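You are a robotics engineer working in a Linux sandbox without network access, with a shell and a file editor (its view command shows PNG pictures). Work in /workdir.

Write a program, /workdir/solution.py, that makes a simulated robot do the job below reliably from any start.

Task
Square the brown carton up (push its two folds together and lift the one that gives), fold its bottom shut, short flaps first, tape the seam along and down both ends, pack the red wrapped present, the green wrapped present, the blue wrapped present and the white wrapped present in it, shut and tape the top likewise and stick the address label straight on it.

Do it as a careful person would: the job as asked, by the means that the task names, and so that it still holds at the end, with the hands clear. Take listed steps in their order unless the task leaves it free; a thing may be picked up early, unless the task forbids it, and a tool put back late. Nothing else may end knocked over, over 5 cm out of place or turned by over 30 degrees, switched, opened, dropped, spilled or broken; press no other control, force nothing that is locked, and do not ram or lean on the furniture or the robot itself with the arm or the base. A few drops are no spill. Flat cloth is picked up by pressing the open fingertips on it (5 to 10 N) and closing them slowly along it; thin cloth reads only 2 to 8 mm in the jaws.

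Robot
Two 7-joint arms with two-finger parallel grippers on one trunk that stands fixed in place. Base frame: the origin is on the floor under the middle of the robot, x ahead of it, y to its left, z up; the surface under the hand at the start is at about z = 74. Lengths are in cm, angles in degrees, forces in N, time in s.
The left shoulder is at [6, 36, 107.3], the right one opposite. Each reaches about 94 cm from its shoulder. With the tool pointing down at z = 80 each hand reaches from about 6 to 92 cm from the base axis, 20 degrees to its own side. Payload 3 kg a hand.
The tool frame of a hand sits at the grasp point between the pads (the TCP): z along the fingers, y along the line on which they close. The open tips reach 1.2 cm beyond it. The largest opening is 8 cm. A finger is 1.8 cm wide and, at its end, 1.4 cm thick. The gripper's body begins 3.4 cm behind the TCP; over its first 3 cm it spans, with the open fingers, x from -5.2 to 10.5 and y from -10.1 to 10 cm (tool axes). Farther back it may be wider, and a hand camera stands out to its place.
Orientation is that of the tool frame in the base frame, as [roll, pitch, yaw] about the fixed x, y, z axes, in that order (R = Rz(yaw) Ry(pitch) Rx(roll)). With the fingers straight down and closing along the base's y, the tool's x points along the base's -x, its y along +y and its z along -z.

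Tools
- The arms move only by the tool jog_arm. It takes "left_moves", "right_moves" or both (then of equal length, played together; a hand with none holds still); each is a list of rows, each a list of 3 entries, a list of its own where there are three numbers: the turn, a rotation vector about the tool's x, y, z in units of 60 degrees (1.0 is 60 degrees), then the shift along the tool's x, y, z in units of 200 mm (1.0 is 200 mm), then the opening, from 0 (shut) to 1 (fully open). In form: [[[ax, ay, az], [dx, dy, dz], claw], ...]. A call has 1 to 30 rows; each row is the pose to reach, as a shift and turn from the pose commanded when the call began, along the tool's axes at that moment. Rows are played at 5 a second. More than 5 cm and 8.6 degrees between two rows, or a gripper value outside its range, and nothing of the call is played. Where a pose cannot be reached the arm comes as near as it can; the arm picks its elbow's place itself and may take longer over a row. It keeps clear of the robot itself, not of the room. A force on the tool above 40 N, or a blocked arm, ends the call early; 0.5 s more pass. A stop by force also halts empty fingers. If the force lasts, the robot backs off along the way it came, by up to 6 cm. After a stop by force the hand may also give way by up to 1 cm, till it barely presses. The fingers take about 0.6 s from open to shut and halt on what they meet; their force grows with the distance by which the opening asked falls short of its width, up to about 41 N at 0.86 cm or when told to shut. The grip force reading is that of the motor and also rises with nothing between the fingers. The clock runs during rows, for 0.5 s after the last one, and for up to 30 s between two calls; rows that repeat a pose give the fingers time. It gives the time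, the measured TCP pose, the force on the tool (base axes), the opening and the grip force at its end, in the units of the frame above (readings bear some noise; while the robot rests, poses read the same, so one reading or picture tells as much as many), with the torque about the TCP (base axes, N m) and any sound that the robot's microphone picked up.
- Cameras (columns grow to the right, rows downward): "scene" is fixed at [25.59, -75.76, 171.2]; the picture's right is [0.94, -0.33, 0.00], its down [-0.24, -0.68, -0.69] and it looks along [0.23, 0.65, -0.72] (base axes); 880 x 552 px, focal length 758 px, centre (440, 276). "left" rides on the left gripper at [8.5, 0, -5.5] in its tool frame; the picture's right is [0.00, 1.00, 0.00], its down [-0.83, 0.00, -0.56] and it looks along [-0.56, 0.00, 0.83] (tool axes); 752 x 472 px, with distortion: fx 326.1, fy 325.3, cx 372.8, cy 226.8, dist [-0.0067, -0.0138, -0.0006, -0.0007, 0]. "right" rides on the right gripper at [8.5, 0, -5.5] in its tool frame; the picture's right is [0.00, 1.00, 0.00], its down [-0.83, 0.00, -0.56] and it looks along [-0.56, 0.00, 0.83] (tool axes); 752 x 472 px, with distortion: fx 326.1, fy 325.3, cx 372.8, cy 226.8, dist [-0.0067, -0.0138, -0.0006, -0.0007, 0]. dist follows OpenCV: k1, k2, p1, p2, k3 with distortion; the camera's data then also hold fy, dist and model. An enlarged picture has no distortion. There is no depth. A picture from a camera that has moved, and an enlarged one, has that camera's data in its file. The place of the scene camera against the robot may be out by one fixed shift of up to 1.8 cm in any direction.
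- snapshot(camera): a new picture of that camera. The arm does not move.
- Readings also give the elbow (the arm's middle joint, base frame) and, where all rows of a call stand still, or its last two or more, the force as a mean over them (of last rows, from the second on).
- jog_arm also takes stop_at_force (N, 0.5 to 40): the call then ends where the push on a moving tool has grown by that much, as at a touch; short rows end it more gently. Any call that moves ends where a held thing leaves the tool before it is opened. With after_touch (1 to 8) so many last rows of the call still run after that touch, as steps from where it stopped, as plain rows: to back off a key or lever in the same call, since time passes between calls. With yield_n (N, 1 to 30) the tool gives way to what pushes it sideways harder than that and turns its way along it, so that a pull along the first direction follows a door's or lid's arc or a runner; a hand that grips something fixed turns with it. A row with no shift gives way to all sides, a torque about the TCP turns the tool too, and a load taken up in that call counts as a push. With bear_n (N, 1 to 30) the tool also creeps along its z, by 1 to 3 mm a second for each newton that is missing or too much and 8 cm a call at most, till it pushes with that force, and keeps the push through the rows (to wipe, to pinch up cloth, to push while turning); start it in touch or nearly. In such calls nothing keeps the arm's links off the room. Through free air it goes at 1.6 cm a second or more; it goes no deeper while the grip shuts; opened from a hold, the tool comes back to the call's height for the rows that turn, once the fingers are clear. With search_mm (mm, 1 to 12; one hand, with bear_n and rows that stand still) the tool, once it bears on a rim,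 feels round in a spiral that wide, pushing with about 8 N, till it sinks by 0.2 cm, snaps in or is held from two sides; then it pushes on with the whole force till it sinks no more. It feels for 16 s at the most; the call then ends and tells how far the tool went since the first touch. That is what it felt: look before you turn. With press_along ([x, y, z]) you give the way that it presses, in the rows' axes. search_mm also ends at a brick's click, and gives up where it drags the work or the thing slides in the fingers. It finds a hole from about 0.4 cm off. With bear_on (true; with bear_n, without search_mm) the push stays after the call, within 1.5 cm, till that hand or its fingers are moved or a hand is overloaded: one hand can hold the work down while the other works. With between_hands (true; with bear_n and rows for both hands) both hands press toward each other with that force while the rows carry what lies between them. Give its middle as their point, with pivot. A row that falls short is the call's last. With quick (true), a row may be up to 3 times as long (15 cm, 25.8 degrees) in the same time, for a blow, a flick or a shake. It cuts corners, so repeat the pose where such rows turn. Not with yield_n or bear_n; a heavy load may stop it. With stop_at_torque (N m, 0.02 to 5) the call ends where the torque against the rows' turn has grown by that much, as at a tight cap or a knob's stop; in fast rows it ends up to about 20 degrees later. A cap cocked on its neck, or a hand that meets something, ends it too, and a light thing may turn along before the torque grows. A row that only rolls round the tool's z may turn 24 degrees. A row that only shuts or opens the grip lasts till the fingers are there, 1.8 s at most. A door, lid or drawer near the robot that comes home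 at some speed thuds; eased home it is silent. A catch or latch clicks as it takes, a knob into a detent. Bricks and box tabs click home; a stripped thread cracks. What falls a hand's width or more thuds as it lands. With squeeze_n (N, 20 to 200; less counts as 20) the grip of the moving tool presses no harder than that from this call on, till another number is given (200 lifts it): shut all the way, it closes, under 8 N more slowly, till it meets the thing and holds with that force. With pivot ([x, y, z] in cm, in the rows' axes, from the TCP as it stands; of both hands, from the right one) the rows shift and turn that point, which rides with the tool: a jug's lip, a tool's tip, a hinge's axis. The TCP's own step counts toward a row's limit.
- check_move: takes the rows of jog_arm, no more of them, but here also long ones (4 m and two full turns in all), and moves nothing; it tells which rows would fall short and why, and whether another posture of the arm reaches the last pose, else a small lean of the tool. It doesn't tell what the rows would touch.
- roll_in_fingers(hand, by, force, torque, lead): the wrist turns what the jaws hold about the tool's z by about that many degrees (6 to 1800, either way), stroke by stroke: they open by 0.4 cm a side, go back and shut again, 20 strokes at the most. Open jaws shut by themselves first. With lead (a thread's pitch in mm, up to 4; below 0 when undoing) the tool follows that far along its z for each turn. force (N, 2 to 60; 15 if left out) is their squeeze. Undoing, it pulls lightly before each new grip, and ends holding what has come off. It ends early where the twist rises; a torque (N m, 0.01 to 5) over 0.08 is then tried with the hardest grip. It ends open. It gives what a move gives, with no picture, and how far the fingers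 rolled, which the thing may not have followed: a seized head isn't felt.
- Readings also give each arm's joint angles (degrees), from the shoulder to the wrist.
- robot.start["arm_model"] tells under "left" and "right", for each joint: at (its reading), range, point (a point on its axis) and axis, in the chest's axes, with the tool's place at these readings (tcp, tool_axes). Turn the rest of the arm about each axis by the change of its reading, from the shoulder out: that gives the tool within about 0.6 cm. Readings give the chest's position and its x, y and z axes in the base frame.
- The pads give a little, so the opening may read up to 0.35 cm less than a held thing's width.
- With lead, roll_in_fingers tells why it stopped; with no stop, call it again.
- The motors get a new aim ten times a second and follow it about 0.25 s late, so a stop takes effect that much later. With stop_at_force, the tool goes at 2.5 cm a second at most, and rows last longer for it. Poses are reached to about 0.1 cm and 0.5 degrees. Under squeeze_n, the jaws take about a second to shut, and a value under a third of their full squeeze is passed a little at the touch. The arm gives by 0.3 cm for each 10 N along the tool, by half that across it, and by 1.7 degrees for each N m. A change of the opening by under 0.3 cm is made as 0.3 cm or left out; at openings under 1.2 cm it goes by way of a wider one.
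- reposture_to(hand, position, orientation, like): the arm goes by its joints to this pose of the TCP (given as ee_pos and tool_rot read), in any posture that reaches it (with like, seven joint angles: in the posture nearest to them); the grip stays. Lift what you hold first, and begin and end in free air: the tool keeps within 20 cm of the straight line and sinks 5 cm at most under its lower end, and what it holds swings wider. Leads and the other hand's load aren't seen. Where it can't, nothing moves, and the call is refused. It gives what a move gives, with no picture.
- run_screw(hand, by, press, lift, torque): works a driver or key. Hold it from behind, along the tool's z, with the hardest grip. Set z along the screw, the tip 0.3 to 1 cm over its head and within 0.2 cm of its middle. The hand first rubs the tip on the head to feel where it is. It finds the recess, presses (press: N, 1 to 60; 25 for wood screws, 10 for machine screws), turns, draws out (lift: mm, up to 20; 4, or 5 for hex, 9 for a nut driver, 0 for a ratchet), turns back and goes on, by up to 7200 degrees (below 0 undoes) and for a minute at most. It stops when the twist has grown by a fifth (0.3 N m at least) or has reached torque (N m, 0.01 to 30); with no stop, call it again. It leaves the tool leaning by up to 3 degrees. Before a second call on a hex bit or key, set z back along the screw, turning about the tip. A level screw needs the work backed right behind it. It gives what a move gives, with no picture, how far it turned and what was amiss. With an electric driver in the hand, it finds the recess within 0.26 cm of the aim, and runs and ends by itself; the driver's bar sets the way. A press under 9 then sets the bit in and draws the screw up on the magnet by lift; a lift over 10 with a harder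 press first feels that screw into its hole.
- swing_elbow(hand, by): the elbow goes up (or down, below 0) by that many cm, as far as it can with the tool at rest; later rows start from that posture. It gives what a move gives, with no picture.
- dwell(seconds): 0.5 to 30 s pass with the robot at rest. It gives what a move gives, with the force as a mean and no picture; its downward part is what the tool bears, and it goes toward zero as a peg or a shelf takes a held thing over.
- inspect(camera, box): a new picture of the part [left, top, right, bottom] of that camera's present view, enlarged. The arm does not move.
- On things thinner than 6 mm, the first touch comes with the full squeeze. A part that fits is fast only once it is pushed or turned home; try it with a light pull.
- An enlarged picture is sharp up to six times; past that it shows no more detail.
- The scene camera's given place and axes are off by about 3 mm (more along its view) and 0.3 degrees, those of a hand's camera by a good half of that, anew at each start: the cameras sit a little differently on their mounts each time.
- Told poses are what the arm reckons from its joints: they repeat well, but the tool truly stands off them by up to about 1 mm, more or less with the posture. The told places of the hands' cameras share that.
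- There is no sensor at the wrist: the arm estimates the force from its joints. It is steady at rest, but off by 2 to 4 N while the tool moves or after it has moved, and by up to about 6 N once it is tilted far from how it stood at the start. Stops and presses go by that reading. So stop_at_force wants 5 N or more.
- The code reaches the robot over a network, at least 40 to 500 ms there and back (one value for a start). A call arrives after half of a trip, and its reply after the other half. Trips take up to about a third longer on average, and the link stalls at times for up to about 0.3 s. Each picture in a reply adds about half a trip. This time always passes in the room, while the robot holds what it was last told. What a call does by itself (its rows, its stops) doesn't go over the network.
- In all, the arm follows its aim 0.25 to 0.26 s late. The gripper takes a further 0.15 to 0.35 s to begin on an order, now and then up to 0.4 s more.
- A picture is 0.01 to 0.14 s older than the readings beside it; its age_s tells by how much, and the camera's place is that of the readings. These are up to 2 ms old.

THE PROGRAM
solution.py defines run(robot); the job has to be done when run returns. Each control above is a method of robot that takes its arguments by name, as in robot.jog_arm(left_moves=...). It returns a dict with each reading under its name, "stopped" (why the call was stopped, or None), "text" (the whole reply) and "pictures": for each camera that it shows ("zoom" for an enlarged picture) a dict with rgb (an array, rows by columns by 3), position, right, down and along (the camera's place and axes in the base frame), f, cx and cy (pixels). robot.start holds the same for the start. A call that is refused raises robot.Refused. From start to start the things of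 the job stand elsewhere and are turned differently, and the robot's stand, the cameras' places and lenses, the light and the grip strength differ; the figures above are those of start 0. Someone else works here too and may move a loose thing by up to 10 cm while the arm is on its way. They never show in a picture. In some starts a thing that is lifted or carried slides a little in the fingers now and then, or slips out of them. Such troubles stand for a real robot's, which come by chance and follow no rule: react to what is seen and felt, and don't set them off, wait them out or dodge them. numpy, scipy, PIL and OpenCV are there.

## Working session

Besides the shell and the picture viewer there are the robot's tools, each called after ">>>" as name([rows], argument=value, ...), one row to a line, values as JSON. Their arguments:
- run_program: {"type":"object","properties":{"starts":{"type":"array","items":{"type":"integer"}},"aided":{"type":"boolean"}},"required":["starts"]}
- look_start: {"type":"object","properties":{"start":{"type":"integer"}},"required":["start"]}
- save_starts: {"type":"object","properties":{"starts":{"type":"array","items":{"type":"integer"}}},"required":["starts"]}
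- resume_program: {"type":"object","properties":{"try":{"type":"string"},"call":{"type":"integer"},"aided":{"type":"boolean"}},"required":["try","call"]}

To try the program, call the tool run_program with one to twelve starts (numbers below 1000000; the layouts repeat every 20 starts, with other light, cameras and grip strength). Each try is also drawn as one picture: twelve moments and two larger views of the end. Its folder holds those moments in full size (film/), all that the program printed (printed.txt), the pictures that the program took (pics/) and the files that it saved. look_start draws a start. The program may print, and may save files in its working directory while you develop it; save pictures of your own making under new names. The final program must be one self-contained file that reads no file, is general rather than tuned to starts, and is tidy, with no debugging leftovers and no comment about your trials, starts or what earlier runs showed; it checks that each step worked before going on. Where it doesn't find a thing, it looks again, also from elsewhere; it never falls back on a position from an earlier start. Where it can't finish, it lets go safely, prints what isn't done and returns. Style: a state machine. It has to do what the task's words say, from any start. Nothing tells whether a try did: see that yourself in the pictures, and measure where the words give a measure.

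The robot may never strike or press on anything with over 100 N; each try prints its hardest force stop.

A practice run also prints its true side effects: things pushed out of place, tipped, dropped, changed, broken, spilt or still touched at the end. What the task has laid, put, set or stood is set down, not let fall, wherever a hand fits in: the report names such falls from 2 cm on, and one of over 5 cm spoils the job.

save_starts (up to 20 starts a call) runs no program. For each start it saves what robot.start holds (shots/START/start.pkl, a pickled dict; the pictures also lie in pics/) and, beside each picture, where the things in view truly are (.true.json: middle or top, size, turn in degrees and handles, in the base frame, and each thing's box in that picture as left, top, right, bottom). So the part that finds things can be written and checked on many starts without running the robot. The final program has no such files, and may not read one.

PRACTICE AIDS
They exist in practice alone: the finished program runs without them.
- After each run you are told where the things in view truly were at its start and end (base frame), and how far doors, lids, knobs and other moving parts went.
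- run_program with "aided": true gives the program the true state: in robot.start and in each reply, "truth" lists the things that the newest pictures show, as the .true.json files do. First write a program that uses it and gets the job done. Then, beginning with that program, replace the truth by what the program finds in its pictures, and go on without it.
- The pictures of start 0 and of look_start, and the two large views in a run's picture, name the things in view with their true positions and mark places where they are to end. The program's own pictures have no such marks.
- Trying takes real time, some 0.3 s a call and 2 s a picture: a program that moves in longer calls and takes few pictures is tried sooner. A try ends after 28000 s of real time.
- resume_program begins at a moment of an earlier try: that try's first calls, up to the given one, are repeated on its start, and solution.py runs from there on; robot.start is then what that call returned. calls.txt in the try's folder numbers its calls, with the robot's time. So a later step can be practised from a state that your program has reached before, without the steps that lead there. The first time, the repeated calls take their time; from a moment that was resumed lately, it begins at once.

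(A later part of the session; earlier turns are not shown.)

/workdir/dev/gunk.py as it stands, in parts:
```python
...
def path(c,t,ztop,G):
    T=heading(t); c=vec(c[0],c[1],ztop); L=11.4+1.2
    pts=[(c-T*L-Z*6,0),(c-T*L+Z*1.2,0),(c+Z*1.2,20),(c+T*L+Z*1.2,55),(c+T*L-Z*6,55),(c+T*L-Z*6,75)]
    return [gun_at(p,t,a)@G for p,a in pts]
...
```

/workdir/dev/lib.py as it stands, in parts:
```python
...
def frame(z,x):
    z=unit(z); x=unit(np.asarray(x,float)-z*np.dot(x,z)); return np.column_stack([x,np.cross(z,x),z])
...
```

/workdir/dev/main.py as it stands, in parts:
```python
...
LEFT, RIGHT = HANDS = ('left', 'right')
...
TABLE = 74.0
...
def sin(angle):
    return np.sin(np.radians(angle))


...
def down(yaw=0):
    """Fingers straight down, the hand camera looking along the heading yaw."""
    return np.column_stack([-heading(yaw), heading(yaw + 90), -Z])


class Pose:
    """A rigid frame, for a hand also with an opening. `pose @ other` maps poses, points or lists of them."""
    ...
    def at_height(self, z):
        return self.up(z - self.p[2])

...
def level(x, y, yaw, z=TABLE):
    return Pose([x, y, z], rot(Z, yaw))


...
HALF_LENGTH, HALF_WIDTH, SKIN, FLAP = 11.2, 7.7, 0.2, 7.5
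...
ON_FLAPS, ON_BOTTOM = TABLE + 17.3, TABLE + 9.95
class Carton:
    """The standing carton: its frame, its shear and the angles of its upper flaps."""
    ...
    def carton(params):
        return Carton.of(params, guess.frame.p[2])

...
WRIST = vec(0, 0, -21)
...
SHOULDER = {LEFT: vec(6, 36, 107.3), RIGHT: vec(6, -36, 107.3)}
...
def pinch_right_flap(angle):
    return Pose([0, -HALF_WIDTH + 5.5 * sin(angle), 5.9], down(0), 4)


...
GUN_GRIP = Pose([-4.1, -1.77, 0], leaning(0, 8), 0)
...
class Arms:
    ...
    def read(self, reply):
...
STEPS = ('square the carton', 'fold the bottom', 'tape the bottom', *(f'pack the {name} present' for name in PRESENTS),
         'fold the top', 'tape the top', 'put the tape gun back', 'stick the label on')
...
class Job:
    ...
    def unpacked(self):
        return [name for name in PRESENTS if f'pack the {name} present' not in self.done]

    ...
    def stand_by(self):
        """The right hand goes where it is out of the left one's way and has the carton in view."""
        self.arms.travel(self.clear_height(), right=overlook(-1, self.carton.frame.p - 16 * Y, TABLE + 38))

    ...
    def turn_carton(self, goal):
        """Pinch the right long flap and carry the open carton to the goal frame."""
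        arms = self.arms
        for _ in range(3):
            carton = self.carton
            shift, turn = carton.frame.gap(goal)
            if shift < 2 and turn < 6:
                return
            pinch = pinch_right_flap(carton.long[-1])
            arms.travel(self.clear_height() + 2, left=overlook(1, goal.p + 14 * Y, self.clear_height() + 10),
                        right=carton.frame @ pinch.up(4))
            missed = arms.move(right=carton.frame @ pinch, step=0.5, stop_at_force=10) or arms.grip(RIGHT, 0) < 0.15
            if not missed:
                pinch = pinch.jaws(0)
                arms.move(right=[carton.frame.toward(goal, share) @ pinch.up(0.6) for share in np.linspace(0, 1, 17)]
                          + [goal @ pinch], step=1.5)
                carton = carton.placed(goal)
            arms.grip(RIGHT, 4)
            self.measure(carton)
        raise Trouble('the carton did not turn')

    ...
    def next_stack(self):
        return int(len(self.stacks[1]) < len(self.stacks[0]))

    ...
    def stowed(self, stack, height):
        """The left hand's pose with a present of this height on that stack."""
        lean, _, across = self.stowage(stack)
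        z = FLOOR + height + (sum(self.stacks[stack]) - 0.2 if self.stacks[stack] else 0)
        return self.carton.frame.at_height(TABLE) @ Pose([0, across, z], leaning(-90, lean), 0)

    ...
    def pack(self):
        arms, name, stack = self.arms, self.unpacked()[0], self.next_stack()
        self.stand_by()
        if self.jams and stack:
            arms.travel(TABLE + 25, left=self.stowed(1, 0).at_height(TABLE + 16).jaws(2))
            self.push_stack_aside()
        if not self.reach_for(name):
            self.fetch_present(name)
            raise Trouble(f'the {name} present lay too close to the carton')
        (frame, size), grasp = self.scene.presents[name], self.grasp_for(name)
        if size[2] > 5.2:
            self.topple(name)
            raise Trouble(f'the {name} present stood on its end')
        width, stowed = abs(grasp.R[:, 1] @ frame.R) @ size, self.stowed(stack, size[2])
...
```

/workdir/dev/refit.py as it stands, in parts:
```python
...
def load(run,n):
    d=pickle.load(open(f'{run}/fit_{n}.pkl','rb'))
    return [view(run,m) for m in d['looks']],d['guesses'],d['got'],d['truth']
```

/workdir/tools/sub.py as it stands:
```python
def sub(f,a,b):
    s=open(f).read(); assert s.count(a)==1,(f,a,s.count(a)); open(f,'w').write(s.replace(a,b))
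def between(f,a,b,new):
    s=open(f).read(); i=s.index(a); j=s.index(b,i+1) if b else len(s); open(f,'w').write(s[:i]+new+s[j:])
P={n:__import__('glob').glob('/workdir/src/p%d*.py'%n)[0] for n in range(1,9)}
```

View /workdir/runs/098_start368/film.png

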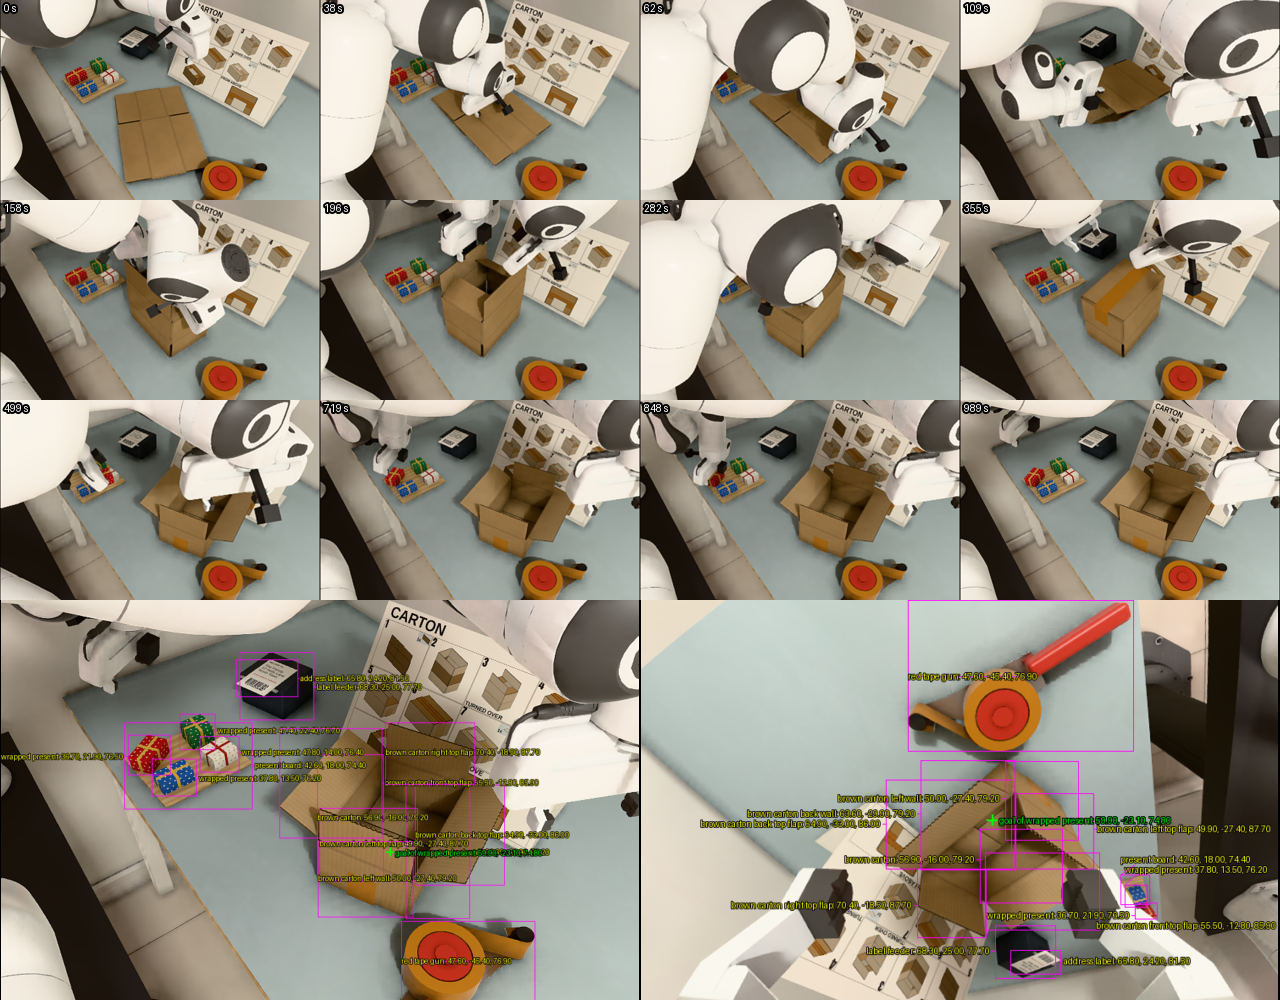

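```bash
cd /workdir && sed -n 728,780p dev/main.py; sed -n 810,856p dev/main.py; grep -n "turn_carton\|self.place\b\|EASY_REACH =\|FULL_REACH =\|^STOWAGE" dev/main.py; sed -n 1524,1550p dev/main.py; sed -n 1840,1882p dev/main.py; sed -n 2138,2160p dev/main.py; cat /tmp/ed.py | head -20; cat tools/ed.sh; cat dev/probe.py | head -120
```

```text
SHOULDER = {LEFT: vec(6, 36, 107.3), RIGHT: vec(6, -36, 107.3)}
EASY_REACH, FULL_REACH = (36, 73), (0, 76)


def tool(point, R, opening=None, offset=TIP):
    """The hand pose that puts its fingertips (or another point of it) there."""
    return Pose(np.asarray(point, float) - R @ offset, R, opening)


def facing(pose):
    """The yaw of a hand that points about down."""
    return bearing(-pose.R[:, 0])


def leaning(yaw, lean):
    """Like down(yaw), with the hand leaning away from its camera."""
    return down(yaw) @ rot(Y, lean)


def aim_camera(position, target, up):
    along = unit(np.subtract(target, position))
    downward = unit(along * (up @ along) - up)
    return Pose(position, np.column_stack([np.cross(downward, along), downward, along])) @ CAMERA.inv()


def within_reach(hand, pose, reach=EASY_REACH):
    """The pose, shifted on the level if it is too far from the shoulder or too near to it."""
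    offset = pose @ WRIST - SHOULDER[hand]
    distance = np.hypot(*offset[:2])
    wanted = np.clip(distance, *np.sqrt(np.maximum(np.square(reach) - offset[2] ** 2, 0)))
    return pose.moved(vec(*offset[:2], 0) * (wanted / distance - 1))


def aloft(pose):
    """The left hand at carrying height above this pose, but not so near its shoulder that the elbow swings back."""
    return within_reach(LEFT, pose.at_height(TABLE + 25), (43, np.inf))


def left_wrist_bend(pose):
    """Seen from above, how far the fingers point to the right of the left arm's line; near 0 the wrist locks."""
    return wrap(bearing(pose @ WRIST - SHOULDER[LEFT]) - bearing(pose.R[:, 2]))


def overlook(sign, centre, z, yaw=65):
    """Fingers down beside the centre, on the left (+1) or right, the camera looking across it."""
    return Pose([*(centre[:2] - 13 * heading(-sign * yaw)[:2]), z], down(-sign * yaw), 8)


# In the flat carton's frame; sign +1 is the fold beside the short panel, the one that gives.

FLAT_HALF, FLAT_CREASE = 18.5, vec(3.5, 0, 0.35)
FOLD_CONTACT = vec(-0.9, 0, 0.5)


# In the standing carton's frame.

def against_flap(angle, radius, tilt, half_width, face):
    """(inward, up) from the crease of a fingertip that touches a flap's outer (+1) or inner (-1) face."""
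    normal, corner = vec(cos(angle), -sin(angle)), half_width * vec(cos(tilt), sin(tilt))
    on_flap = radius * vec(sin(angle), cos(angle)) - (face + 1) * SKIN * normal
    return on_flap - face * corner * np.clip(3 * normal @ corner, -1, 1)


def at_short(end, y, inward, z):
    """Shut fingers over a short flap."""
    return tool([end * (11 - inward), y, z], rot(Y, 35 * end) @ down(-90), 0)


def push_short(end, y, angle):
    return at_short(end, y, *against_flap(angle, np.interp(angle, (90, 128), (4.5, 4)), 35, 1.4, 1))


def at_long(side, inward, z, tilt):
    return tool([0, side * (7.5 - inward), z + LONG_CREASE], rot(X, -side * tilt) @ down(-90 * side), 0)


def push_long_in(side, angle):
    radius, tilt = np.interp(angle, (-20, 0, 50, 90), (7, 6.5, 6.5, 5)), np.interp(angle, (30, 90), (35, 50))
    return at_long(side, *against_flap(angle, radius, tilt, 0.9, 1), tilt)


def push_long_out(side, angle):
    return at_long(side, *against_flap(angle, 6, 10, 0.9, -1), 10)


def on_long_flap(angle, radius):
    """(distance from the seam, height) of a point on a long flap's outer face."""
    return (HALF_WIDTH - radius * sin(angle) + SKIN * cos(angle),
            LONG_CREASE + radius * cos(angle) + SKIN * sin(angle))


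def pinch_right_flap(angle):
    return Pose([0, -HALF_WIDTH + 5.5 * sin(angle), 5.9], down(0), 4)


def press_short_flaps(x, z, lean):
    """One finger on each short flap, close to the left long flap."""
    return tool([x, 4.4 + z * sin(lean), z], rot(X, -lean) @ down(-90), 8)


729:EASY_REACH, FULL_REACH = (36, 73), (0, 76)
1282:STOWAGE = (((15, 1.6, 0.3), (20, -1.0, 2.7)), ((0, 1.4, -2.0), (10, -1.0, 2.7)))
1302:        self.flat = self.carton = self.place = None  # the carton flat, standing, and where it is to be taped
1477:        self.place = self.scene.place_for_taping(ON_FLAPS, self.flat.p)
1478:        arms.travel(TABLE + 28, left=crease @ at_lying_flap(12, 12, 40), right=overlook(-1, self.place.p - 22 * Y, 112))
1484:        pinch = within_reach(LEFT, level(*self.place.p[:2], 90, ON_FLAPS) @ on_flap.up(8)).up(-8)
1504:    def turn_carton(self, goal):
1529:            self.place = self.scene.place_for_taping(ON_BOTTOM, self.carton.frame.p)
1530:        self.turn_carton(level(*self.place.p[:2], 90, self.place.p[2]))
1548:            self.turn_carton(self.place)

    def fold_short_flaps(self):
        """Both at once and past level, so that they stay well bent."""
        arms = self.arms
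        if self.end == 'top':
            self.place = self.scene.place_for_taping(ON_BOTTOM, self.carton.frame.p)
        self.turn_carton(level(*self.place.p[:2], 90, self.place.p[2]))
        frame = self.carton.frame
        y = np.clip(4.1 - FLAP * sin(self.carton.long[1]), 3.7, 5.7)  # the long flap passes between fingers and camera
        arms.travel(self.clear_height(), **{hand: frame @ at_short(sign, y, -4, 12) for hand, sign in SIGN.items()})
        arms.move_both(frame, at_short, [(y, -3.5, 4)], step=2)
        arms.move_both(frame, push_short, [(y, angle) for angle in (0, *sweep(0, 128))], step=0.6, stop_at_force=20)
        reached = (frame.inv() @ arms.aim[LEFT]).p
        angle = np.clip(bearing([reached[2], 11 - reached[0]]), 0, 90)
        arms.move_both(frame, push_short, [(y, share * angle) for share in (1, 0.7, 0.45)], step=1)
        arms.move_both(frame, at_short, [(y, 0, 12)])
        self.measure(Carton(frame, 2, self.carton.long.values(), (60, 60)))
        expect(min(self.carton.short.values()) > 45, 'the short flaps did not fold')
        return self.next_state()

    def fold_long_flaps(self):
        """Upright short flaps would wedge the long ones, so they are held down until the right one covers them."""
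        arms = self.arms
        if self.carton.long[-1] < 15:
            self.turn_carton(self.place)
        frame, (left, right), x = self.carton.frame, self.carton.long.values(), self.carton.between_short_flaps(4.4)

        expect(min(self.carton.long.values()) > 75, 'the tape does not hold the flaps')
        expect(taped_share(self.views, self.carton.frame) > 0.9, 'the tape does not cover the seam')
        expect(rips > 1 or self.setbacks['check_taped'] > 1, 'the tape does not reach far down both ends')
        self.done.add(f'tape the {self.end}')
        return self.next_state()

    def turn_over(self):
        """Squeeze the long walls between both hands' fingertips and roll the carton end over end."""
        arms, axis, clear = self.arms, self.carton.frame.at_height(0), self.clear_height()

        def squeeze(*stations, **options):
            return arms.move_both(axis, squeeze_wall, stations, **options)
        # Up high the left wrist keeps away from its shoulder, or the elbow would swing back to the wall.
        ahead = max(37 - np.linalg.norm(axis @ squeeze_wall(1, clear, 0, 4) @ WRIST - SHOULDER[LEFT]), 0)
        above = {hand: axis @ squeeze_wall(sign, FLIP_GRIP_Z + 14, 0, 4, 0, ahead) for hand, sign in SIGN.items()}
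        arms.travel(clear, left=Pose(above[LEFT].at_least(clear).p, arms.aim[LEFT].R, 8))
        arms.travel(clear, **above)
        squeeze((FLIP_GRIP_Z + 5, 0, 1.5), step=2.5)
        expect(not squeeze((FLIP_GRIP_Z, 0, 1.5), step=0.5, stop_at_force=10), 'a hand met something beside the carton')
        squeeze((FLIP_GRIP_Z, 0, -0.8), step=0.4)
        swing = np.clip(44 - left_wrist_bend(arms.aim[LEFT]), 0, 14)
        with arms.carrying():
            squeeze((FLIP_Z, 0, -0.8), step=1.5)
            squeeze(*((FLIP_Z, turn, -0.8, -swing * sin(turn)) for turn in sweep(0, 180, step=6)))
            squeeze((FLIP_END_Z + 1.5, 180, -0.8), step=1.2)
        squeeze((FLIP_END_Z - 0.1, 180, -0.8), step=0.3)
        squeeze((FLIP_END_Z, 180, 1.5), step=0.5)
        squeeze((FLIP_END_Z + 6, 180, 2), *((FLIP_END_Z + 22, turn, 6, 0, ahead) for turn in (180, 90)))
        self.measure(Carton(axis.at_height(ON_BOTTOM), -2), self.carton)
        expect(self.end == 'top', 'the carton was not turned over')
        return self.next_state()

    def open_long_flaps(self):
        """Bend the long flaps far out, so that they stay clear of the hand's camera."""
        arms, frame = self.arms, self.carton.frame
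        arms.travel(self.clear_height(), **{hand: frame @ at_long(sign, 2, 11, 15) for hand, sign in SIGN.items()})
        arms.move_both(frame, at_long, [(2, 5.5, 15)], step=2)
        arms.move_both(frame, push_long_out, [0, *sweep(0, -125, step=6)])
        arms.move_both(frame, push_long_out, [-100, -75, -50], step=1.5)
        self.overbend = 18
        self.measure(Carton(frame, self.carton.shear, (-64, -64)))
        expect(max(self.carton.long.values()) < -45, 'the long flaps did not stay open')
        return self.next_state()

    def regrip_label(self):
        """A label that is not on the carton may cling to a finger: let it hang straight and shut the jaws on it."""
        self.regrips += 1
        expect(self.regrips % 3, 'the label is not on the carton')
        above = self.carton.frame @ tool([0, 3.6, LID + 18], leaning(-90, self.skew), 1.2)
        self.arms.travel(self.clear_height(), left=above)
        self.arms.call('dwell', seconds=3)
        self.arms.grip(LEFT, 0)
        return self.lay_label

    def stand_clear(self):
        self.arms.move(left=self.arms.aim[LEFT].up(10))

    # ---- setbacks

    def setback(self, state, reason):
        """Note it; True while the state is worth another try."""
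        print(f'{state.__name__}: {reason}')
        self.setbacks[state.__name__] += 1
        tries = 9 if state in (self.square, self.pack, self.tape, self.fetch_gun) else 4
        return self.setbacks[state.__name__] < tries

from sub import *
sub(P[6], '''            return self.crowding(cloud(solids), carton, 3) + arm_strain(place @ grip)
''', '''            cramped = max(33 - np.linalg.norm(place @ grip @ WRIST - SHOULDER[LEFT]), 0)
            return self.crowding(cloud(solids), carton, 3) + arm_strain(place @ grip) + cramped
''')
sub(P[6], '''for point in box((-5.5, 0, 5.5), (-4.5, 0, 4.5), (0,)) for turn in (0, -45, 45)), key=cost)''',
 '''for point in box((-5.5, 0, 5.5), (-4.5, 0, 4.5), (0,)) for turn in (0, -45, 45, -90)), key=cost)''')
sub(P[7], '''            self.move(**{hand: within_reach(hand, self.aim[hand].at_least(height), FULL_REACH)}, step=1.5)
''', '''            reach = (38 if hand == LEFT else 0, FULL_REACH[1])  # or the left elbow would swing back to the wall
            self.move(**{hand: within_reach(hand, self.aim[hand].at_least(height), reach)}, step=1.5)
''')
#!/bin/bash
cd /workdir/tools && python3 -c "import sys; sys.path.insert(0,'.'); exec(open('/tmp/ed.py').read())" && bash build.sh
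"""Instrumentation around dev/main.py: log.txt (calls), brief.txt (states, estimates vs truth), look_N.pkl, state_N.pkl."""
import sys, glob, pickle, shutil, time, traceback, os, numpy as np
import main as M
from gap import armgap
from main import *
class S: state=''; n=0; t=0; truth={}; now={}; elbow=0; looks=[]; minm=(99,'')
LOG=open('log.txt','a'); BR=open('brief.txt','a')
def log(*a): print(*a,file=LOG,flush=True)
def brief(*a): print(*a,file=BR,flush=True); log('==',*a)
r1=lambda v,d=1: str(np.round(np.asarray(v,float),d).tolist()).replace(' ','')
ri=lambda v: str(np.round(np.asarray(v,float)).astype(int).tolist()).replace(' ','')
RANGE=np.array([[-164,164],[-99,99],[-164,164],[6,174],[-164,164],[-33,179],[-209,119]])
def key(t): return t['name']+(str(t['size'][0]) if t['name']=='wrapped present' else '')
call0=Arms.call
def call(self,name,**k):
    S.n+=1; f=sys._getframe(1); where=[]
    while f:
        if isinstance(f.f_locals.get('self'),Job) and f.f_code.co_name not in('run','f'): where.append('%s:%d'%(f.f_code.co_name,f.f_lineno))
        f=f.f_back
    try: r=call0(self,name,**k)
    except Trouble as e: brief(f'#{S.n} REFUSED',where[:2],str(e)[:200]); raise
    S.t=r.get('t',S.t)
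    if r.get('truth'): S.now={key(t):t for t in r['truth']}; S.truth.update(S.now)
    if name in('snapshot','inspect'): log(f'#{S.n} {name} {k.get("camera")}',' '.join(where[:2])); return r
    hands=[h for h in HANDS if h+'_moves' in k or k.get('hand')==h]
    extra=[str(r['stopped'])[:130]] if r.get('stopped') else []
    extra+=[k_+':'+str(v)[:120] for k_,v in r.items() if 'out of reach' in k_ or k_=='heard' and v]
    o=[f'#{S.n} t{S.t:.0f}',name[:3] if name!='jog_arm' else '',' '.join(where[:2])]
    for h in hands:
        if S.state=='tape' and h==RIGHT: o.append('roller'+r1(S.job.carton.frame.inv()@self.pose[h]@GUN_GRIP.inv()@GUN_ROLLER-LID*Z,2)+'FK'+ri(self.force[h]@S.job.carton.frame.R)+('B' if 'bear_n' in k else '')+'M'+r1(np.array(r['right_moment'])@S.job.carton.frame.R,2))
        o.append(f'| {h[0]}{r1(self.pose[h].p)} F{ri(self.force[h])} o{self.pose[h].opening} g{r[h+"_grasp_force"]:.0f} q{ri(self.joints[h])}')
        m=np.minimum(self.joints[h]-RANGE[:,0],RANGE[:,1]-self.joints[h])
        if m.min()<S.minm[0]: S.minm=(round(m.min()),f'{h[0]}J{m.argmin()+1}#{S.n}')
    g=armgap(self.joints[LEFT],self.joints[RIGHT])
    if g[0]<2.5: extra.append('armgap %.1f %s'%g)
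    if name=='swing_elbow': brief(f'#{S.n} swing',where[:1],'y%.0f'%r['left_elbow'][1],ri(self.joints[LEFT]),str(r.get('stopped'))[:60])
    S.elbow=max(S.elbow,r['left_elbow'][1]); log(*o,*extra)
    odd=[e for e in extra if 'as much as was asked' not in e and not set(e[6:].replace(',',' ').split())<={'rip','snap'}]
    big=[h[0]+ri(self.force[h]) for h in HANDS if np.linalg.norm(self.force[h])>19]
    if odd or big: brief(f'#{S.n}',where[:2],*odd,*big)
    return r
Arms.call=call
from gap import gap as handgap
rows0=Arms.rows
def rows(self,paths,step,turn):
    R=rows0(self,paths,step,turn); worst=(3,'')
    for row in R[::2]+R[-1:]:
        p={**self.aim,**row}
        if p[LEFT].gap(p[RIGHT])[0]<32: worst=min(worst,handgap(p[LEFT],p[RIGHT],worst[0]))
    if worst[0]<2.2 and 'fold_short' not in S.state: brief(f'#{S.n+1} gap',*worst)
    return R
Arms.rows=rows
look0=Arms.look
def look(self,hand,hidden=()):
    v=look0(self,hand,hidden); v.n=S.n
    pickle.dump(dict(hand=hand,pose=self.pose,hidden=list(hidden),colour=self.table_colour[hand],truth=S.now,position=v.position),open(f'look_{S.n}.pkl','wb'))
    return v
Arms.look=look
def true_carton(T,like):
    try:
        f=vec(*T['brown carton']['centre']); yaw=T['brown carton']['yaw']; th=T['brown carton left wall']['now']
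        b=vec(*T['brown carton back wall']['centre']); c=(f+b)/2
    except KeyError: return None
    return c,wrap(yaw-like,180)+like,th
def flaps(T,z):
    e='bottom' if z>88 else 'top'
    return ri([T.get(f'brown carton {w} {e} flap',{}).get('now',999) for w in('front','back','left','right')])
fit0=M.fit_carton
def fitc(views,guess):
    c,m=fit0(views,guess); c.match=m; S.last=c; return c,m
M.fit_carton=fitc
best0=M.best_carton
def best(views,guesses,*a):
    S.last=None; S.area=-1e9; got=best0(views,guesses,*a); c=S.last; m=c.match; p=c.params(); T=S.truth; tc=true_carton(T,p[2])
    o=[f' #{S.n} carton',r1(p[:3]),'z%.0f'%c.frame.p[2],'sh%.0f'%p[3],'L'+ri(p[4:6]),'S'+ri(p[6:]),'m%.2f'%m]
    if tc: o+=['| err',r1(c.frame.R.T@(c.frame.p-tc[0]-4.7*Z)),'%.1f'%(p[2]-tc[1]),'th%.0f'%tc[2],flaps(T,c.frame.p[2])]
    brief(*o); pickle.dump(dict(looks=[v.n for v in views],guesses=guesses,got=c,truth=dict(T)),open(f'fit_{S.n}.pkl','wb')); return got
M.best_carton=best
def spy(name,truth):
    f0=getattr(M,name)
    def f(*a,**k):
        r=r0=f0(*a,**k)
        if isinstance(r,Present):
            if not np.allclose(r.size,PRESENTS[a[1]]): brief('  tumbled',a[1],r.size)
            r=r.frame
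        try: e=truth(r,*a)
        except Exception as x: e=''
        if e is not None: brief(f' #{S.n}',name,a[1] if name=='find_present' else '','NONE' if r is None else (r1([*r.p[:2],r.yaw]) if isinstance(r,Pose) else r1(r)),e)
        return r0
    setattr(M,name,f)
def off(r,k,turn=0,per=360,d=(0,0,0),quiet=True):
    t=S.truth[k]; c=level(*t['centre'][:2],t['yaw'])@vec(*d)
    if r is None: return 'true'+r1(t['centre'])+str(t['yaw'])+' tilt'+str(t.get('tilt'))
    e=[r.p[0]-c[0],r.p[1]-c[1],wrap(r.yaw-t['yaw']-turn,per)]
    return None if quiet and max(map(abs,e[:2]))<0.5 and abs(e[2])<2.5 else 'err'+r1(e)+' z%.1f'%t['centre'][2]
spy('find_flat_carton',lambda r,*a: off(r,'brown carton',d=(7.5,0,0),quiet=False))
spy('find_lying_carton',lambda r,*a: r1(S.truth['brown carton']['centre'])+str(S.truth['brown carton']['yaw'])+' th%.0f'%S.truth['brown carton left wall']['now'])
spy('find_gun',lambda r,*a: off(r,'red tape gun'))
spy('find_label',lambda r,*a: off(r,'address label',90))
spy('find_label_on_lid',lambda r,*a: off(r,'address label',90,180,quiet=False)+' tilt%d'%S.truth['address label']['tilt'])
spy('find_present',lambda r,v,n,*a: off(r,'wrapped present%.1f'%PRESENTS[n][0],0,90 if n=='green' else 180))
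fallen0=M.find_fallen_gun
def fallen(views,carton,guess=None):
    t0=time.time(); g=fallen0(views,carton,guess); t=S.truth.get('red tape gun')
    brief(f' #{S.n} fallen','NONE' if g is None else r1(g.p)+' x'+r1(g.R[:,0],2)+' z'+r1(g.R[:,2],2),'true',t and (t['centre'],t['yaw'],t.get('tilt')),[v.n for v in views],'%.0fs'%(time.time()-t0)); return g
M.find_fallen_gun=fallen
def stowed(job):
    K=job.carton.frame.at_height(TABLE); o=[]
    for n,s in PRESENTS.items():
        t=S.truth.get('wrapped present%.1f'%s[0])
        if t and (f'pack the {n} present' in job.done or n==job.unpacked()[0]): o.append(n[0]+r1(K.inv()@vec(*t['centre']))+'t%d'%t['tilt'])
    return ' '.join(o)
STATES='survey slide_carton square stand_up fold_short_flaps fold_long_flaps hold_flaps_shut take_gun tidy_gun fetch_gun tape check_taped turn_over open_long_flaps pack take_out raise_long_flaps take_label lay_label press_label regrip_label stand_clear look_again'.split()
SOURCE=None
class Stop(BaseException): pass
def run(robot,stop=None,states=STATES,first=None,prepare=None):
    shutil.copy(M.__file__,'main_used.py'); job=S.job=Job(robot); state='survey'; t0=time.time()
    S.t=robot.start['t']
    if prepare: state=first; prepare(job); job.arms.wall=job.scene.left_end
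    elif S.t>0.5:
```

```bash
cd /workdir && cat runs/098_start368/solution.py; sed -n 1130,1285p dev/main.py; sed -n 598,636p dev/main.py; grep -n "^STOWAGE" -A4 dev/main.py
```

```text
import sys,pickle; sys.path.insert(0,'/workdir/dev')
import probe
from main import *
def prepare(job):
    job.scene,job.flat,job.carton,job.arms.table_colour=pickle.load(open('/workdir/dev/case368.pkl','rb'))
    job.place=job.carton.frame; job.gun_grip=GUN_GRIP; job.done=set(STEPS[:3]); job.setbacks['pack']=1; job.lifted=True
def run(robot):
    probe.run(robot,first='look_again',prepare=prepare,stop=lambda name,job: name=='raise_long_flaps')
    """Moves the hands through poses in the base frame and keeps their readings."""

    def __init__(self, robot):
        self.robot, self.sounds, self.table_colour, self.wall = robot, [], {}, np.inf
        self.read(robot.start)
        self.aim, self.trail, self.stopped = dict(self.pose), [], set()

    def read(self, reply):
        self.sounds += str(reply.get('heard') or '').replace(',', ' ').split()
        if 'left_ee_pos' in reply:
            self.pose = {hand: Pose(reply[f'{hand}_ee_pos'],
                                    Rotation.from_euler('xyz', reply[f'{hand}_tool_rot'], degrees=True).as_matrix(),
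                                    reply[f'{hand}_opening']) for hand in HANDS}
            self.force = {hand: np.array(reply[f'{hand}_force']) for hand in HANDS}
            self.squeeze = {hand: reply[f'{hand}_grasp_force'] for hand in HANDS}
            self.joints = {hand: np.array(reply[f'{hand}_joint angles']) for hand in HANDS}
            self.elbow = np.array(reply['left_elbow'])

    def call(self, tool_name, **arguments):
        try:
            reply = getattr(self.robot, tool_name)(**arguments)
        except self.robot.Refused as refusal:
            raise Trouble(f'{tool_name} was refused: {refusal}')
        self.read(reply)
        return reply

    def rows(self, paths, step, turn):
        """The hands' paths in step with each other, cut into rows of at most step cm and turn degrees."""
        rows = [dict(self.aim)]
        for index in range(max(map(len, paths.values()))):
            start = rows[-1]
            goal = {**start, **{hand: path[min(index, len(path) - 1)] for hand, path in paths.items()}}
            count = int(np.ceil(max(max(np.divide(start[hand].gap(goal[hand]), (step, turn))) for hand in paths)
                                - 1e-6)) or 1
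            rows += [{hand: start[hand].toward(goal[hand], share) for hand in HANDS}
                     for share in np.arange(1, count + 1) / count]
        return rows[1:]

    def move(self, left=None, right=None, step=3.5, turn=8, **options):
        """Go through these poses; True if stop_at_force ended the move at a touch."""
        paths = {hand: path if isinstance(path, list) else [path]
                 for hand, path in zip(HANDS, (left, right)) if path is not None}
        rows = self.rows(paths, step, turn)
        for part in np.array_split(rows, -(-len(rows) // 30)):
            moves = {f'{hand}_moves': [self.jog_row(hand, row[hand]) for row in part] for hand in paths}
            reply = self.call('jog_arm', **moves, **options)
            problem = reply['stopped'] or next((key for key in reply if 'out of reach' in key), None)
            passed = [self.aim, *part]
            if not problem:
                self.trail += passed[:-1]
                self.aim = dict(part[-1])
                continue
            nearest = np.argmin([sum(row[hand].gap(self.pose[hand])[0] for hand in paths) for row in passed])
            self.trail += passed[:nearest]
            self.stopped.update(HANDS)
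            self.aim = {hand: self.pose[hand].jaws(passed[nearest][hand].opening) for hand in HANDS}
            if 'as much as was asked' in problem:
                return True
            raise (Slip if 'left the tool' in problem else Trouble)(problem.split(';')[0])
        return False

    def jog_row(self, hand, pose):
        change = self.aim[hand].inv() @ pose
        return [(rotvec(change.R) / 60).tolist(), (change.p / 20).tolist(), float(np.clip(pose.opening / 8, 0, 1))]

    def move_both(self, frame, pose_of, stations, **options):
        """Mirrored moves: pose_of(sign, *station) in the frame, for each station in turn."""
        return self.move(**{hand: [frame @ pose_of(sign, *np.atleast_1d(station)) for station in stations]
                            for hand, sign in SIGN.items()}, **options)

    def travel(self, above, **goals):
        """Up to this height, across, and down to the goals in free air, where an aim lost in a stop is set right.

        The nearer the left elbow is to the wall, the shorter the stretches after which it may be lifted off it."""
        rows = self.rows({hand: [self.aim[hand].at_least(above), goal.at_least(above), goal]
                          for hand, goal in goals.items()}, 3.5, 8)
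        while rows:
            room = self.wall - self.elbow[1] if LEFT in goals else np.inf
            if room < 15:
                self.call('swing_elbow', hand=LEFT, by=8)
            count = int(np.clip((room - 12) / 1.6, 2, 30))
            self.move(**{hand: [row[hand] for row in rows[:count]] for hand in goals})
            del rows[:count]
        for hand in self.stopped & set(goals):
            self.aim[hand] = self.pose[hand].jaws(goals[hand].opening)
        self.stopped -= set(goals)

    @contextmanager
    def carrying(self):
        """Should a move fail in here, what the hands still hold is taken back the way it came."""
        self.trail = []
        try:
            yield
        except Trouble as trouble:
            if self.trail and not isinstance(trouble, Slip):
                self.move(**{hand: [row[hand] for row in self.trail[::-1]] for hand in HANDS}, stop_at_force=25)
            raise

    def withdraw(self, hand, height):
        """Open the fingers if they hold something, feel back along them and rise to this height."""
        aim, width = self.aim[hand], self.pose[hand].opening
        if aim.p[2] < height - 1:
            if aim.opening < width - 0.1:
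                self.grip(hand, width + 1.5)
            back = within_reach(hand, self.aim[hand].moved(-6 * aim.R[:, 2]), FULL_REACH)
            self.move(**{hand: back}, stop_at_force=15)
            reach = (38 if hand == LEFT else 0, FULL_REACH[1])  # or the left elbow would swing back to the wall
            self.move(**{hand: within_reach(hand, self.aim[hand].at_least(height), reach)}, step=1.5)

    def grip(self, hand, opening, **options):
        """The opening that the fingers come to."""
        self.move(**{hand: self.aim[hand].jaws(opening)}, **options)
        return self.pose[hand].opening

    def reposture(self, hand, like):
        aim = self.aim[hand]
        self.call('reposture_to', hand=hand, position=aim.p.tolist(), like=[float(angle) for angle in like],
                  orientation=Rotation.from_matrix(aim.R).as_euler('xyz', degrees=True).tolist())

    def unwind(self):
        """With the fingers down in free air: bring arms that have wound themselves up back to elbow up."""
        for hand, sign in SIGN.items():
            third = 10 + 10 * sign
            if abs(self.joints[hand][2] - third) > 25 or abs(self.joints[hand][4]) > 60:
                self.reposture(hand, (0, 10, third, 115, 0, 55, sign * facing(self.aim[hand]) + 20))

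    def turn_right_shoulder(self):
        """In free air: turn the shoulder's housing away from where the tape gun's handle will pass."""
        for _ in range(3):
            excess = self.joints[RIGHT][2] + 26
            if excess > 10:
                self.reposture(RIGHT, self.joints[RIGHT] + excess * vec(1, 0, -1, 0, 0, 0, 0))

    def look(self, hand, hidden=()):
        other = LEFT if hand == RIGHT else RIGHT
        picture = self.call('snapshot', camera=hand)['pictures'][hand]
        view = View(picture, hand_at(self.pose[hand])[:3] + hand_at(self.pose[other]) + list(hidden))
        if hand not in self.table_colour:
            self.table_colour[hand] = view.table_colour()
        view.balance(self.table_colour[hand])
        return view


# ---------------------------------------------------------------- the job

STEPS = ('square the carton', 'fold the bottom', 'tape the bottom', *(f'pack the {name} present' for name in PRESENTS),
         'fold the top', 'tape the top', 'put the tape gun back', 'stick the label on')
SURVEYS = (((50, 16, 126, 3), (44, -26, 126, 18)), ((40, 24, 128, 10), (56, -34, 128, 2)),
           ((54, 6, 122, 6), (38, -22, 128, 8)))

# The hand's body fits the carton only along its middle, so the presents go there in two stacks, the right one first.
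# For each layer and stack: the hand's lean, its offset along the present and its place across the carton.
STOWAGE = (((15, 1.6, 0.3), (20, -1.0, 2.7)), ((0, 1.4, -2.0), (10, -1.0, 2.7)))
FLOOR = 0.5


class Carton:
    """The standing carton: its frame, its shear and the angles of its upper flaps."""

    def __init__(self, frame, shear=0, long=(0, 0), short=(0, 0)):
        self.frame, self.shear = frame, shear
        self.long, self.short = dict(zip((1, -1), long)), dict(zip((1, -1), short))

    @classmethod
    def of(cls, params, z):
        return cls(level(*params[:3], z), params[3], params[4:6], params[6:8])

    def params(self):
        return vec(*self.frame.p[:2], self.frame.yaw, self.shear, *self.long.values(), *self.short.values())

    def flap(self, index, angle):
        """(frame, solid) of an upper flap at this angle: the long ones at +y and -y, the short ones at +x and -x."""
        sign, across = (1, -1)[index % 2], heading(90 - self.shear)
        crease, axis, half_width = ((sign * HALF_WIDTH * across + LONG_CREASE * Z, -sign * X, 11) if index < 2
                                    else (sign * HALF_LENGTH * X, sign * across, 7.3))
        frame = Pose(crease, rot(axis, -angle) @ np.column_stack([axis, np.cross(Z, axis), Z]))
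        return self.frame @ frame, box((-half_width, half_width), (-SKIN, SKIN), (0, FLAP))

    def parts(self):
        """(frame, solid) of the body and the flaps."""
        body = box((-HALF_LENGTH - SKIN, HALF_LENGTH + SKIN), (-HALF_WIDTH - SKIN, HALF_WIDTH + SKIN),
                   (TABLE - self.frame.p[2], LONG_CREASE)) @ np.array([X, heading(90 - self.shear), Z])
        return [(self.frame, body)] + [self.flap(*flap) for flap in enumerate(self.params()[4:])]

    def solids(self):
        return [frame @ solid for frame, solid in self.parts()]

    def between_short_flaps(self, y):
        """The x of the middle of the gap between the short flaps."""
        return FLAP * (sin(self.short[-1]) - sin(self.short[1])) / 2 + y * sin(np.clip(self.shear, -3, 3))

    def placed(self, frame):
        return Carton(frame, self.shear, self.long.values(), self.short.values())


1282:STOWAGE = (((15, 1.6, 0.3), (20, -1.0, 2.7)), ((0, 1.4, -2.0), (10, -1.0, 2.7)))
1283-FLOOR = 0.5
1284-
1285-
1286-def sweep(*stations, step=5):
```

```bash
cd /workdir && cat > /tmp/t.py <<'E'
import sys,pickle,glob; sys.path.insert(0,'/workdir/dev')
from main import *
class J(Job):
    def __init__(s): s.stacks=([],[])
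j=J()
for c in [(60.4,-22.9,22.9),(52.5,-15.6,19.4),(57,-20,20),(55,-22,10),(50,-25,0)]:
    j.carton=Carton(level(*c,ON_BOTTOM)); o=[]
    for st,stacks in ((0,([],[])),(1,([3.5],[])),(0,([3.5],[3.5])),(1,([3.5,3],[3.5]))):
        j.stacks=stacks; p=j.stowed(st,3.5)
        o.append([round(float(np.linalg.norm(q@WRIST-SHOULDER[LEFT])),1) for q in (p,p.at_height(TABLE+25))])
    print(c,o)
E
python3 /tmp/t.py; grep -h "open_long_flaps" -A1 runs/0[6-9]*/brief.txt | grep carton | awk '{print $3}' | sort -t, -k2 -n | uniq | head -12; grep -n "pinch_right_flap" src/*.py; sed -n 120,145p dev/probe.py
```

```text
(60.4, -22.9, 22.9) [[85.5, 85.9], [84.9, 85.2], [82.2, 83.0], [81.2, 82.0]]
(52.5, -15.6, 19.4) [[74.8, 75.2], [74.2, 74.5], [71.5, 72.4], [70.5, 71.4]]
(57, -20, 20) [[81.0, 81.4], [80.5, 80.7], [77.8, 78.6], [76.8, 77.6]]
(55, -22, 10) [[80.9, 81.3], [80.4, 80.6], [77.8, 78.7], [76.9, 77.7]]
(50, -25, 0) [[79.9, 80.3], [79.5, 79.7], [77.0, 77.9], [76.2, 77.0]]
[54.3,-20.0,19.5]
[55.6,-18.5,18.9]
[53.8,-18.3,27.4]
[54.5,-17.9,21.0]
[51.9,-17.6,25.1]
[54.7,-17.6,22.6]
[54.8,-17.6,22.5]
[53.8,-17.5,18.6]
[52.5,-17.4,24.2]
[53.1,-17.4,18.5]
[54.6,-17.3,25.1]
[53.9,-16.8,18.3]
src/p5_poses.py:130:def pinch_right_flap(angle):
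src/p8_job.py:242:            pinch = pinch_right_flap(carton.long[-1])
    elif S.t>0.5:
        for f in sorted(glob.glob('/workdir/runs/*/state_*_*.pkl'),key=os.path.getmtime,reverse=True):
            if abs(float(f[:-4].split('_')[-1])-S.t)<1.5 and (not SOURCE or SOURCE in f):
                d=pickle.load(open(f,'rb'))
                if all(d['arms']['pose'][h].gap(job.arms.pose[h])[0]<0.3 for h in HANDS): break
        else: raise SystemExit('no saved state')
        job.__dict__.update(d['job']); job.arms.__dict__.update(d['arms']); S.n=d['n']; S.truth=d['truth']; state=first or d['state']; job.arms.wall=job.scene.left_end or np.inf
    def wrap_state(name):
        f0=getattr(Job,name)
        def f(self):
            pickle.dump(dict(job={k:v for k,v in self.__dict__.items() if k!='arms'},arms={k:v for k,v in self.arms.__dict__.items() if k!='robot'},n=S.n,truth=S.truth,state=name),open('state_%d_%.1f.pkl'%(S.n,S.t),'wb'))
            brief(f'>{name} #{S.n} t{S.t:.0f}',stowed(self) if name in('raise_long_flaps','take_label','take_out') or name=='pack' and self.lifted else '')
            S.state=name
            if stop and stop(name,self): raise Stop
            try: return f0(self)
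            except Trouble as e: brief(f'TROUBLE #{S.n}',name,str(e)[:150]); raise
            except Exception: brief('EXCEPTION',traceback.format_exc()[-900:]); raise
        f.__name__=name; setattr(Job,name,f)
    for name in states: wrap_state(name)
    try: job.run(getattr(job,state))
    except Stop: pass
    except Exception: brief(traceback.format_exc()[-900:]); raise
    finally: brief(f'END #{S.n} t{S.t:.0f} real{time.time()-t0:.0f} elbow{S.elbow:.0f}/{job.scene.left_end or 0:.0f} margin{S.minm} done{len(job.done)}')

# ---- deliberate drops, to practise the recoveries
def sabotage(robot,presents=0,gun=None,plan=None):
```

```bash
cd /workdir && cat > /tmp/ed.py <<'E'
from sub import *
sub(P[5], '''def pinch_right_flap(angle):
    return Pose([0, -HALF_WIDTH + 5.5 * sin(angle), 5.9], down(0), 4)
''', '''def pinch_flap(carton):
    """On the right long flap or, while that is bent far out, on the near short one."""
    if carton.long[-1] > -45:
        return Pose([0, -HALF_WIDTH + 5.5 * sin(carton.long[-1]), 5.9], down(0), 4)
    return Pose([-HALF_LENGTH + 5.5 * sin(carton.short[-1]), 0, 5.9], down(90), 4)
''')
sub(P[8], '''pinch = pinch_right_flap(carton.long[-1])''', '''pinch = pinch_flap(carton)''')
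sub(P[8], '''"""Pinch the right long flap and carry the open carton to the goal frame."""''', '''"""Pinch a flap and carry the open carton to the goal frame."""''')
sub(P[8], '''        arms, name, stack = self.arms, self.unpacked()[0], self.next_stack()
        self.stand_by()
''', '''        arms, name, stack = self.arms, self.unpacked()[0], self.next_stack()
        if np.linalg.norm(self.stowed(stack, 0) @ WRIST - SHOULDER[LEFT]) > STOWING_REACH:
            self.turn_carton(self.place.at_height(ON_BOTTOM))
        self.stand_by()
''')
sub(P[8], '''FLOOR = 0.5
''', '''FLOOR, STOWING_REACH = 0.5, 80.5
''') if 'FLOOR = 0.5\n' in open(P[8]).read() else sub(P[7], '''FLOOR = 0.5
''', '''FLOOR, STOWING_REACH = 0.5, 80.5
''')
E
bash tools/ed.sh; diff dev/main_097.py dev/main.py; cat > solution.py <<'E'
import sys,pickle; sys.path.insert(0,'/workdir/dev')
import probe
from main import *
def prepare(job):
    job.scene,job.flat,job.carton,job.arms.table_colour=pickle.load(open('/workdir/dev/case368.pkl','rb'))
    job.place=job.carton.frame; job.gun_grip=GUN_GRIP; job.done=set(STEPS[:3]); job.setbacks['pack']=1; job.lifted=True
def run(robot):
    probe.run(robot,first='look_again',prepare=prepare,stop=lambda name,job: name=='fold_short_flaps')
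E
```

```text
848,849c848,852
< def pinch_right_flap(angle):
<     return Pose([0, -HALF_WIDTH + 5.5 * sin(angle), 5.9], down(0), 4)
---
> def pinch_flap(carton):
>     """On the right long flap or, while that is bent far out, on the near short one."""
>     if carton.long[-1] > -45:
>         return Pose([0, -HALF_WIDTH + 5.5 * sin(carton.long[-1]), 5.9], down(0), 4)
>     return Pose([-HALF_LENGTH + 5.5 * sin(carton.short[-1]), 0, 5.9], down(90), 4)
1080c1083,1084
<             return self.crowding(cloud(solids), carton, 3) + arm_strain(place @ grip)
---
>             cramped = max(33 - np.linalg.norm(place @ grip @ WRIST - SHOULDER[LEFT]), 0)
>             return self.crowding(cloud(solids), carton, 3) + arm_strain(place @ grip) + cramped
1082c1086
<                     for point in box((-5.5, 0, 5.5), (-4.5, 0, 4.5), (0,)) for turn in (0, -45, 45)), key=cost)
---
>                     for point in box((-5.5, 0, 5.5), (-4.5, 0, 4.5), (0,)) for turn in (0, -45, 45, -90)), key=cost)
1235c1239,1240
<             self.move(**{hand: within_reach(hand, self.aim[hand].at_least(height), FULL_REACH)}, step=1.5)
---
>             reach = (38 if hand == LEFT else 0, FULL_REACH[1])  # or the left elbow would swing back to the wall
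>             self.move(**{hand: within_reach(hand, self.aim[hand].at_least(height), reach)}, step=1.5)
1281c1286
< FLOOR = 0.5
---
> FLOOR, STOWING_REACH = 0.5, 80.5
1503c1508
<         """Pinch the right long flap and carry the open carton to the goal frame."""
---
>         """Pinch a flap and carry the open carton to the goal frame."""
1510c1515
<             pinch = pinch_right_flap(carton.long[-1])
---
>             pinch = pinch_flap(carton)
1999a2005,2006
>         if np.linalg.norm(self.stowed(stack, 0) @ WRIST - SHOULDER[LEFT]) > STOWING_REACH:
>             self.turn_carton(self.place.at_height(ON_BOTTOM))
```

>>> resume_program(try="097_start368", call=216, aided=true)

```text
start 368: the program ran to its end; ended at 956 s after 276 calls; force stops 0; side effects: none; picture: runs/099_start368/film.png
truly, at the start (base frame, cm): brown carton middle [51.9, -9.2, 74.2], turned -114.0 degrees; wrapped present middle [37.4, 21.9, 76.5], turned 6.0 degrees; brown carton inside top [47.9, -7.4, 81.8], turned -114.0 degrees; wrapped present middle [47.4, 22.4, 76.7], turned -1.0 degrees; wrapped present middle [37.8, 13.5, 76.2], turned 1.0 degrees; wrapped present middle [47.8, 14.0, 76.4], turned 8.0 degrees; address label middle [65.8, 24.2, 81.5], turned -72.0 degrees; brown carton left top flap middle [61.1, -9.5, 74.8], turned to 0.0 degrees (shut 90.0, open 0.0); brown carton front top flap middle [60.0, -12.9, 74.2], turned to 0.0 degrees (shut 90.0, open 0.0); brown carton left wall middle [53.4, -6.0, 74.8], turned to 2.0 degrees (shut 90.0, open 0.0); carton leaflet middle [82.5, -14.8, 87.3], turned -77.0 degrees; brown carton back top flap middle [53.9, -26.5, 75.1], turned to 0.0 degrees (shut 90.0, open 0.0); brown carton back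 wall middle [45.8, -22.9, 75.1], turned to 178.0 degrees (shut 90.0, open 0.0); brown carton left bottom flap middle [45.7, -2.5, 74.8], turned to 0.0 degrees (shut 90.0, open 0.0); label feeder middle [68.3, 25.0, 77.7], turned -72.0 degrees; brown carton front bottom flap middle [43.9, -5.6, 74.2], turned to 0.0 degrees (shut 90.0, open 0.0)
truly, at the end (base frame, cm): brown carton middle [49.9, -8.9, 79.2], turned 17.0 degrees; wrapped present middle [53.1, -18.0, 76.2], turned 16.0 degrees; brown carton inside top [52.1, -16.2, 74.8], turned 17.0 degrees; wrapped present middle [51.6, -12.4, 76.3], turned 17.0 degrees; wrapped present middle [53.7, -19.3, 79.3], turned -72.0 degrees; wrapped present middle [51.6, -12.3, 80.5], turned -73.0 degrees; address label middle [65.8, 24.2, 81.5], turned -72.0 degrees; brown carton front top flap middle [49.7, -8.4, 88.1], turned to -8.6 degrees (shut 90.0, open 0.0); brown carton back top flap middle [55.2, -23.7, 88.1], turned to -5.3 degrees (shut 90.0, open 0.0); brown carton left top flap middle [41.8, -19.5, 87.7], turned to 0.1 degrees (shut 90.0, open 0.0); brown carton right top flap middle [63.1, -12.8, 87.7], turned to 1.2 degrees (shut 90.0, open 0.0); brown carton back wall middle [55.1, -23.4, 79.2], turned to 92.6 degrees (shut 90.0, open 0.0); brown carton left wall middle [41.8, -19.5, 79.2], turned to 87.4 degrees (shut 90.0, open 0.0); brown carton right wall middle [63.1, -12.8, 79.2], turned to 87.4 degrees (shut 90.0, open 0.0); brown carton left bottom flap middle [45.4, -18.2, 74.6], turned to 89.8 degrees (shut 90.0, open 0.0); brown carton front bottom flap middle [51.0, -12.5, 74.2], turned to 90.1 degrees (shut 90.0, open 0.0)
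truly, parts that move: brown carton left top flap turns from 90 (shut) to 0 (open) degrees: 0 at the start, -0.7 to 0.1 on the way, 0.1 at the end; brown carton front top flap turns from 90 (shut) to 0 (open) degrees: 0 at the start, -73.8 to 15.8 on the way, -8.6 at the end; brown carton left wall turns from 90 (shut) to 0 (open) degrees: 2 at the start, 2 to 87.4 on the way, 87.4 at the end; brown carton back top flap turns from 90 (shut) to 0 (open) degrees: 0 at the start, -64.7 to 18.7 on the way, -5.3 at the end; brown carton back wall turns from 90 (shut) to 0 (open) degrees: 178 at the start, 92.6 to 178 on the way, 92.6 at the end; brown carton left bottom flap turns from 90 (shut) to 0 (open) degrees: 0 at the start, 0 to 89.9 on the way, 89.8 at the end; brown carton front bottom flap turns from 90 (shut) to 0 (open) degrees: 0 at the start, 0 to 90.2 on the way, 90.1 at the end; brown carton right top flap turns from 90 (shut) to 0 (open) degrees: 1.2 at the start, 1.2 to 1.2 on the way, 1.2 at the end
pack: the red present lay too close to the carton
pack: stopped in row 11 (left hand): the held thing left the tool
pack: the white present lay too close to the carton
pack: the white present was not found
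```

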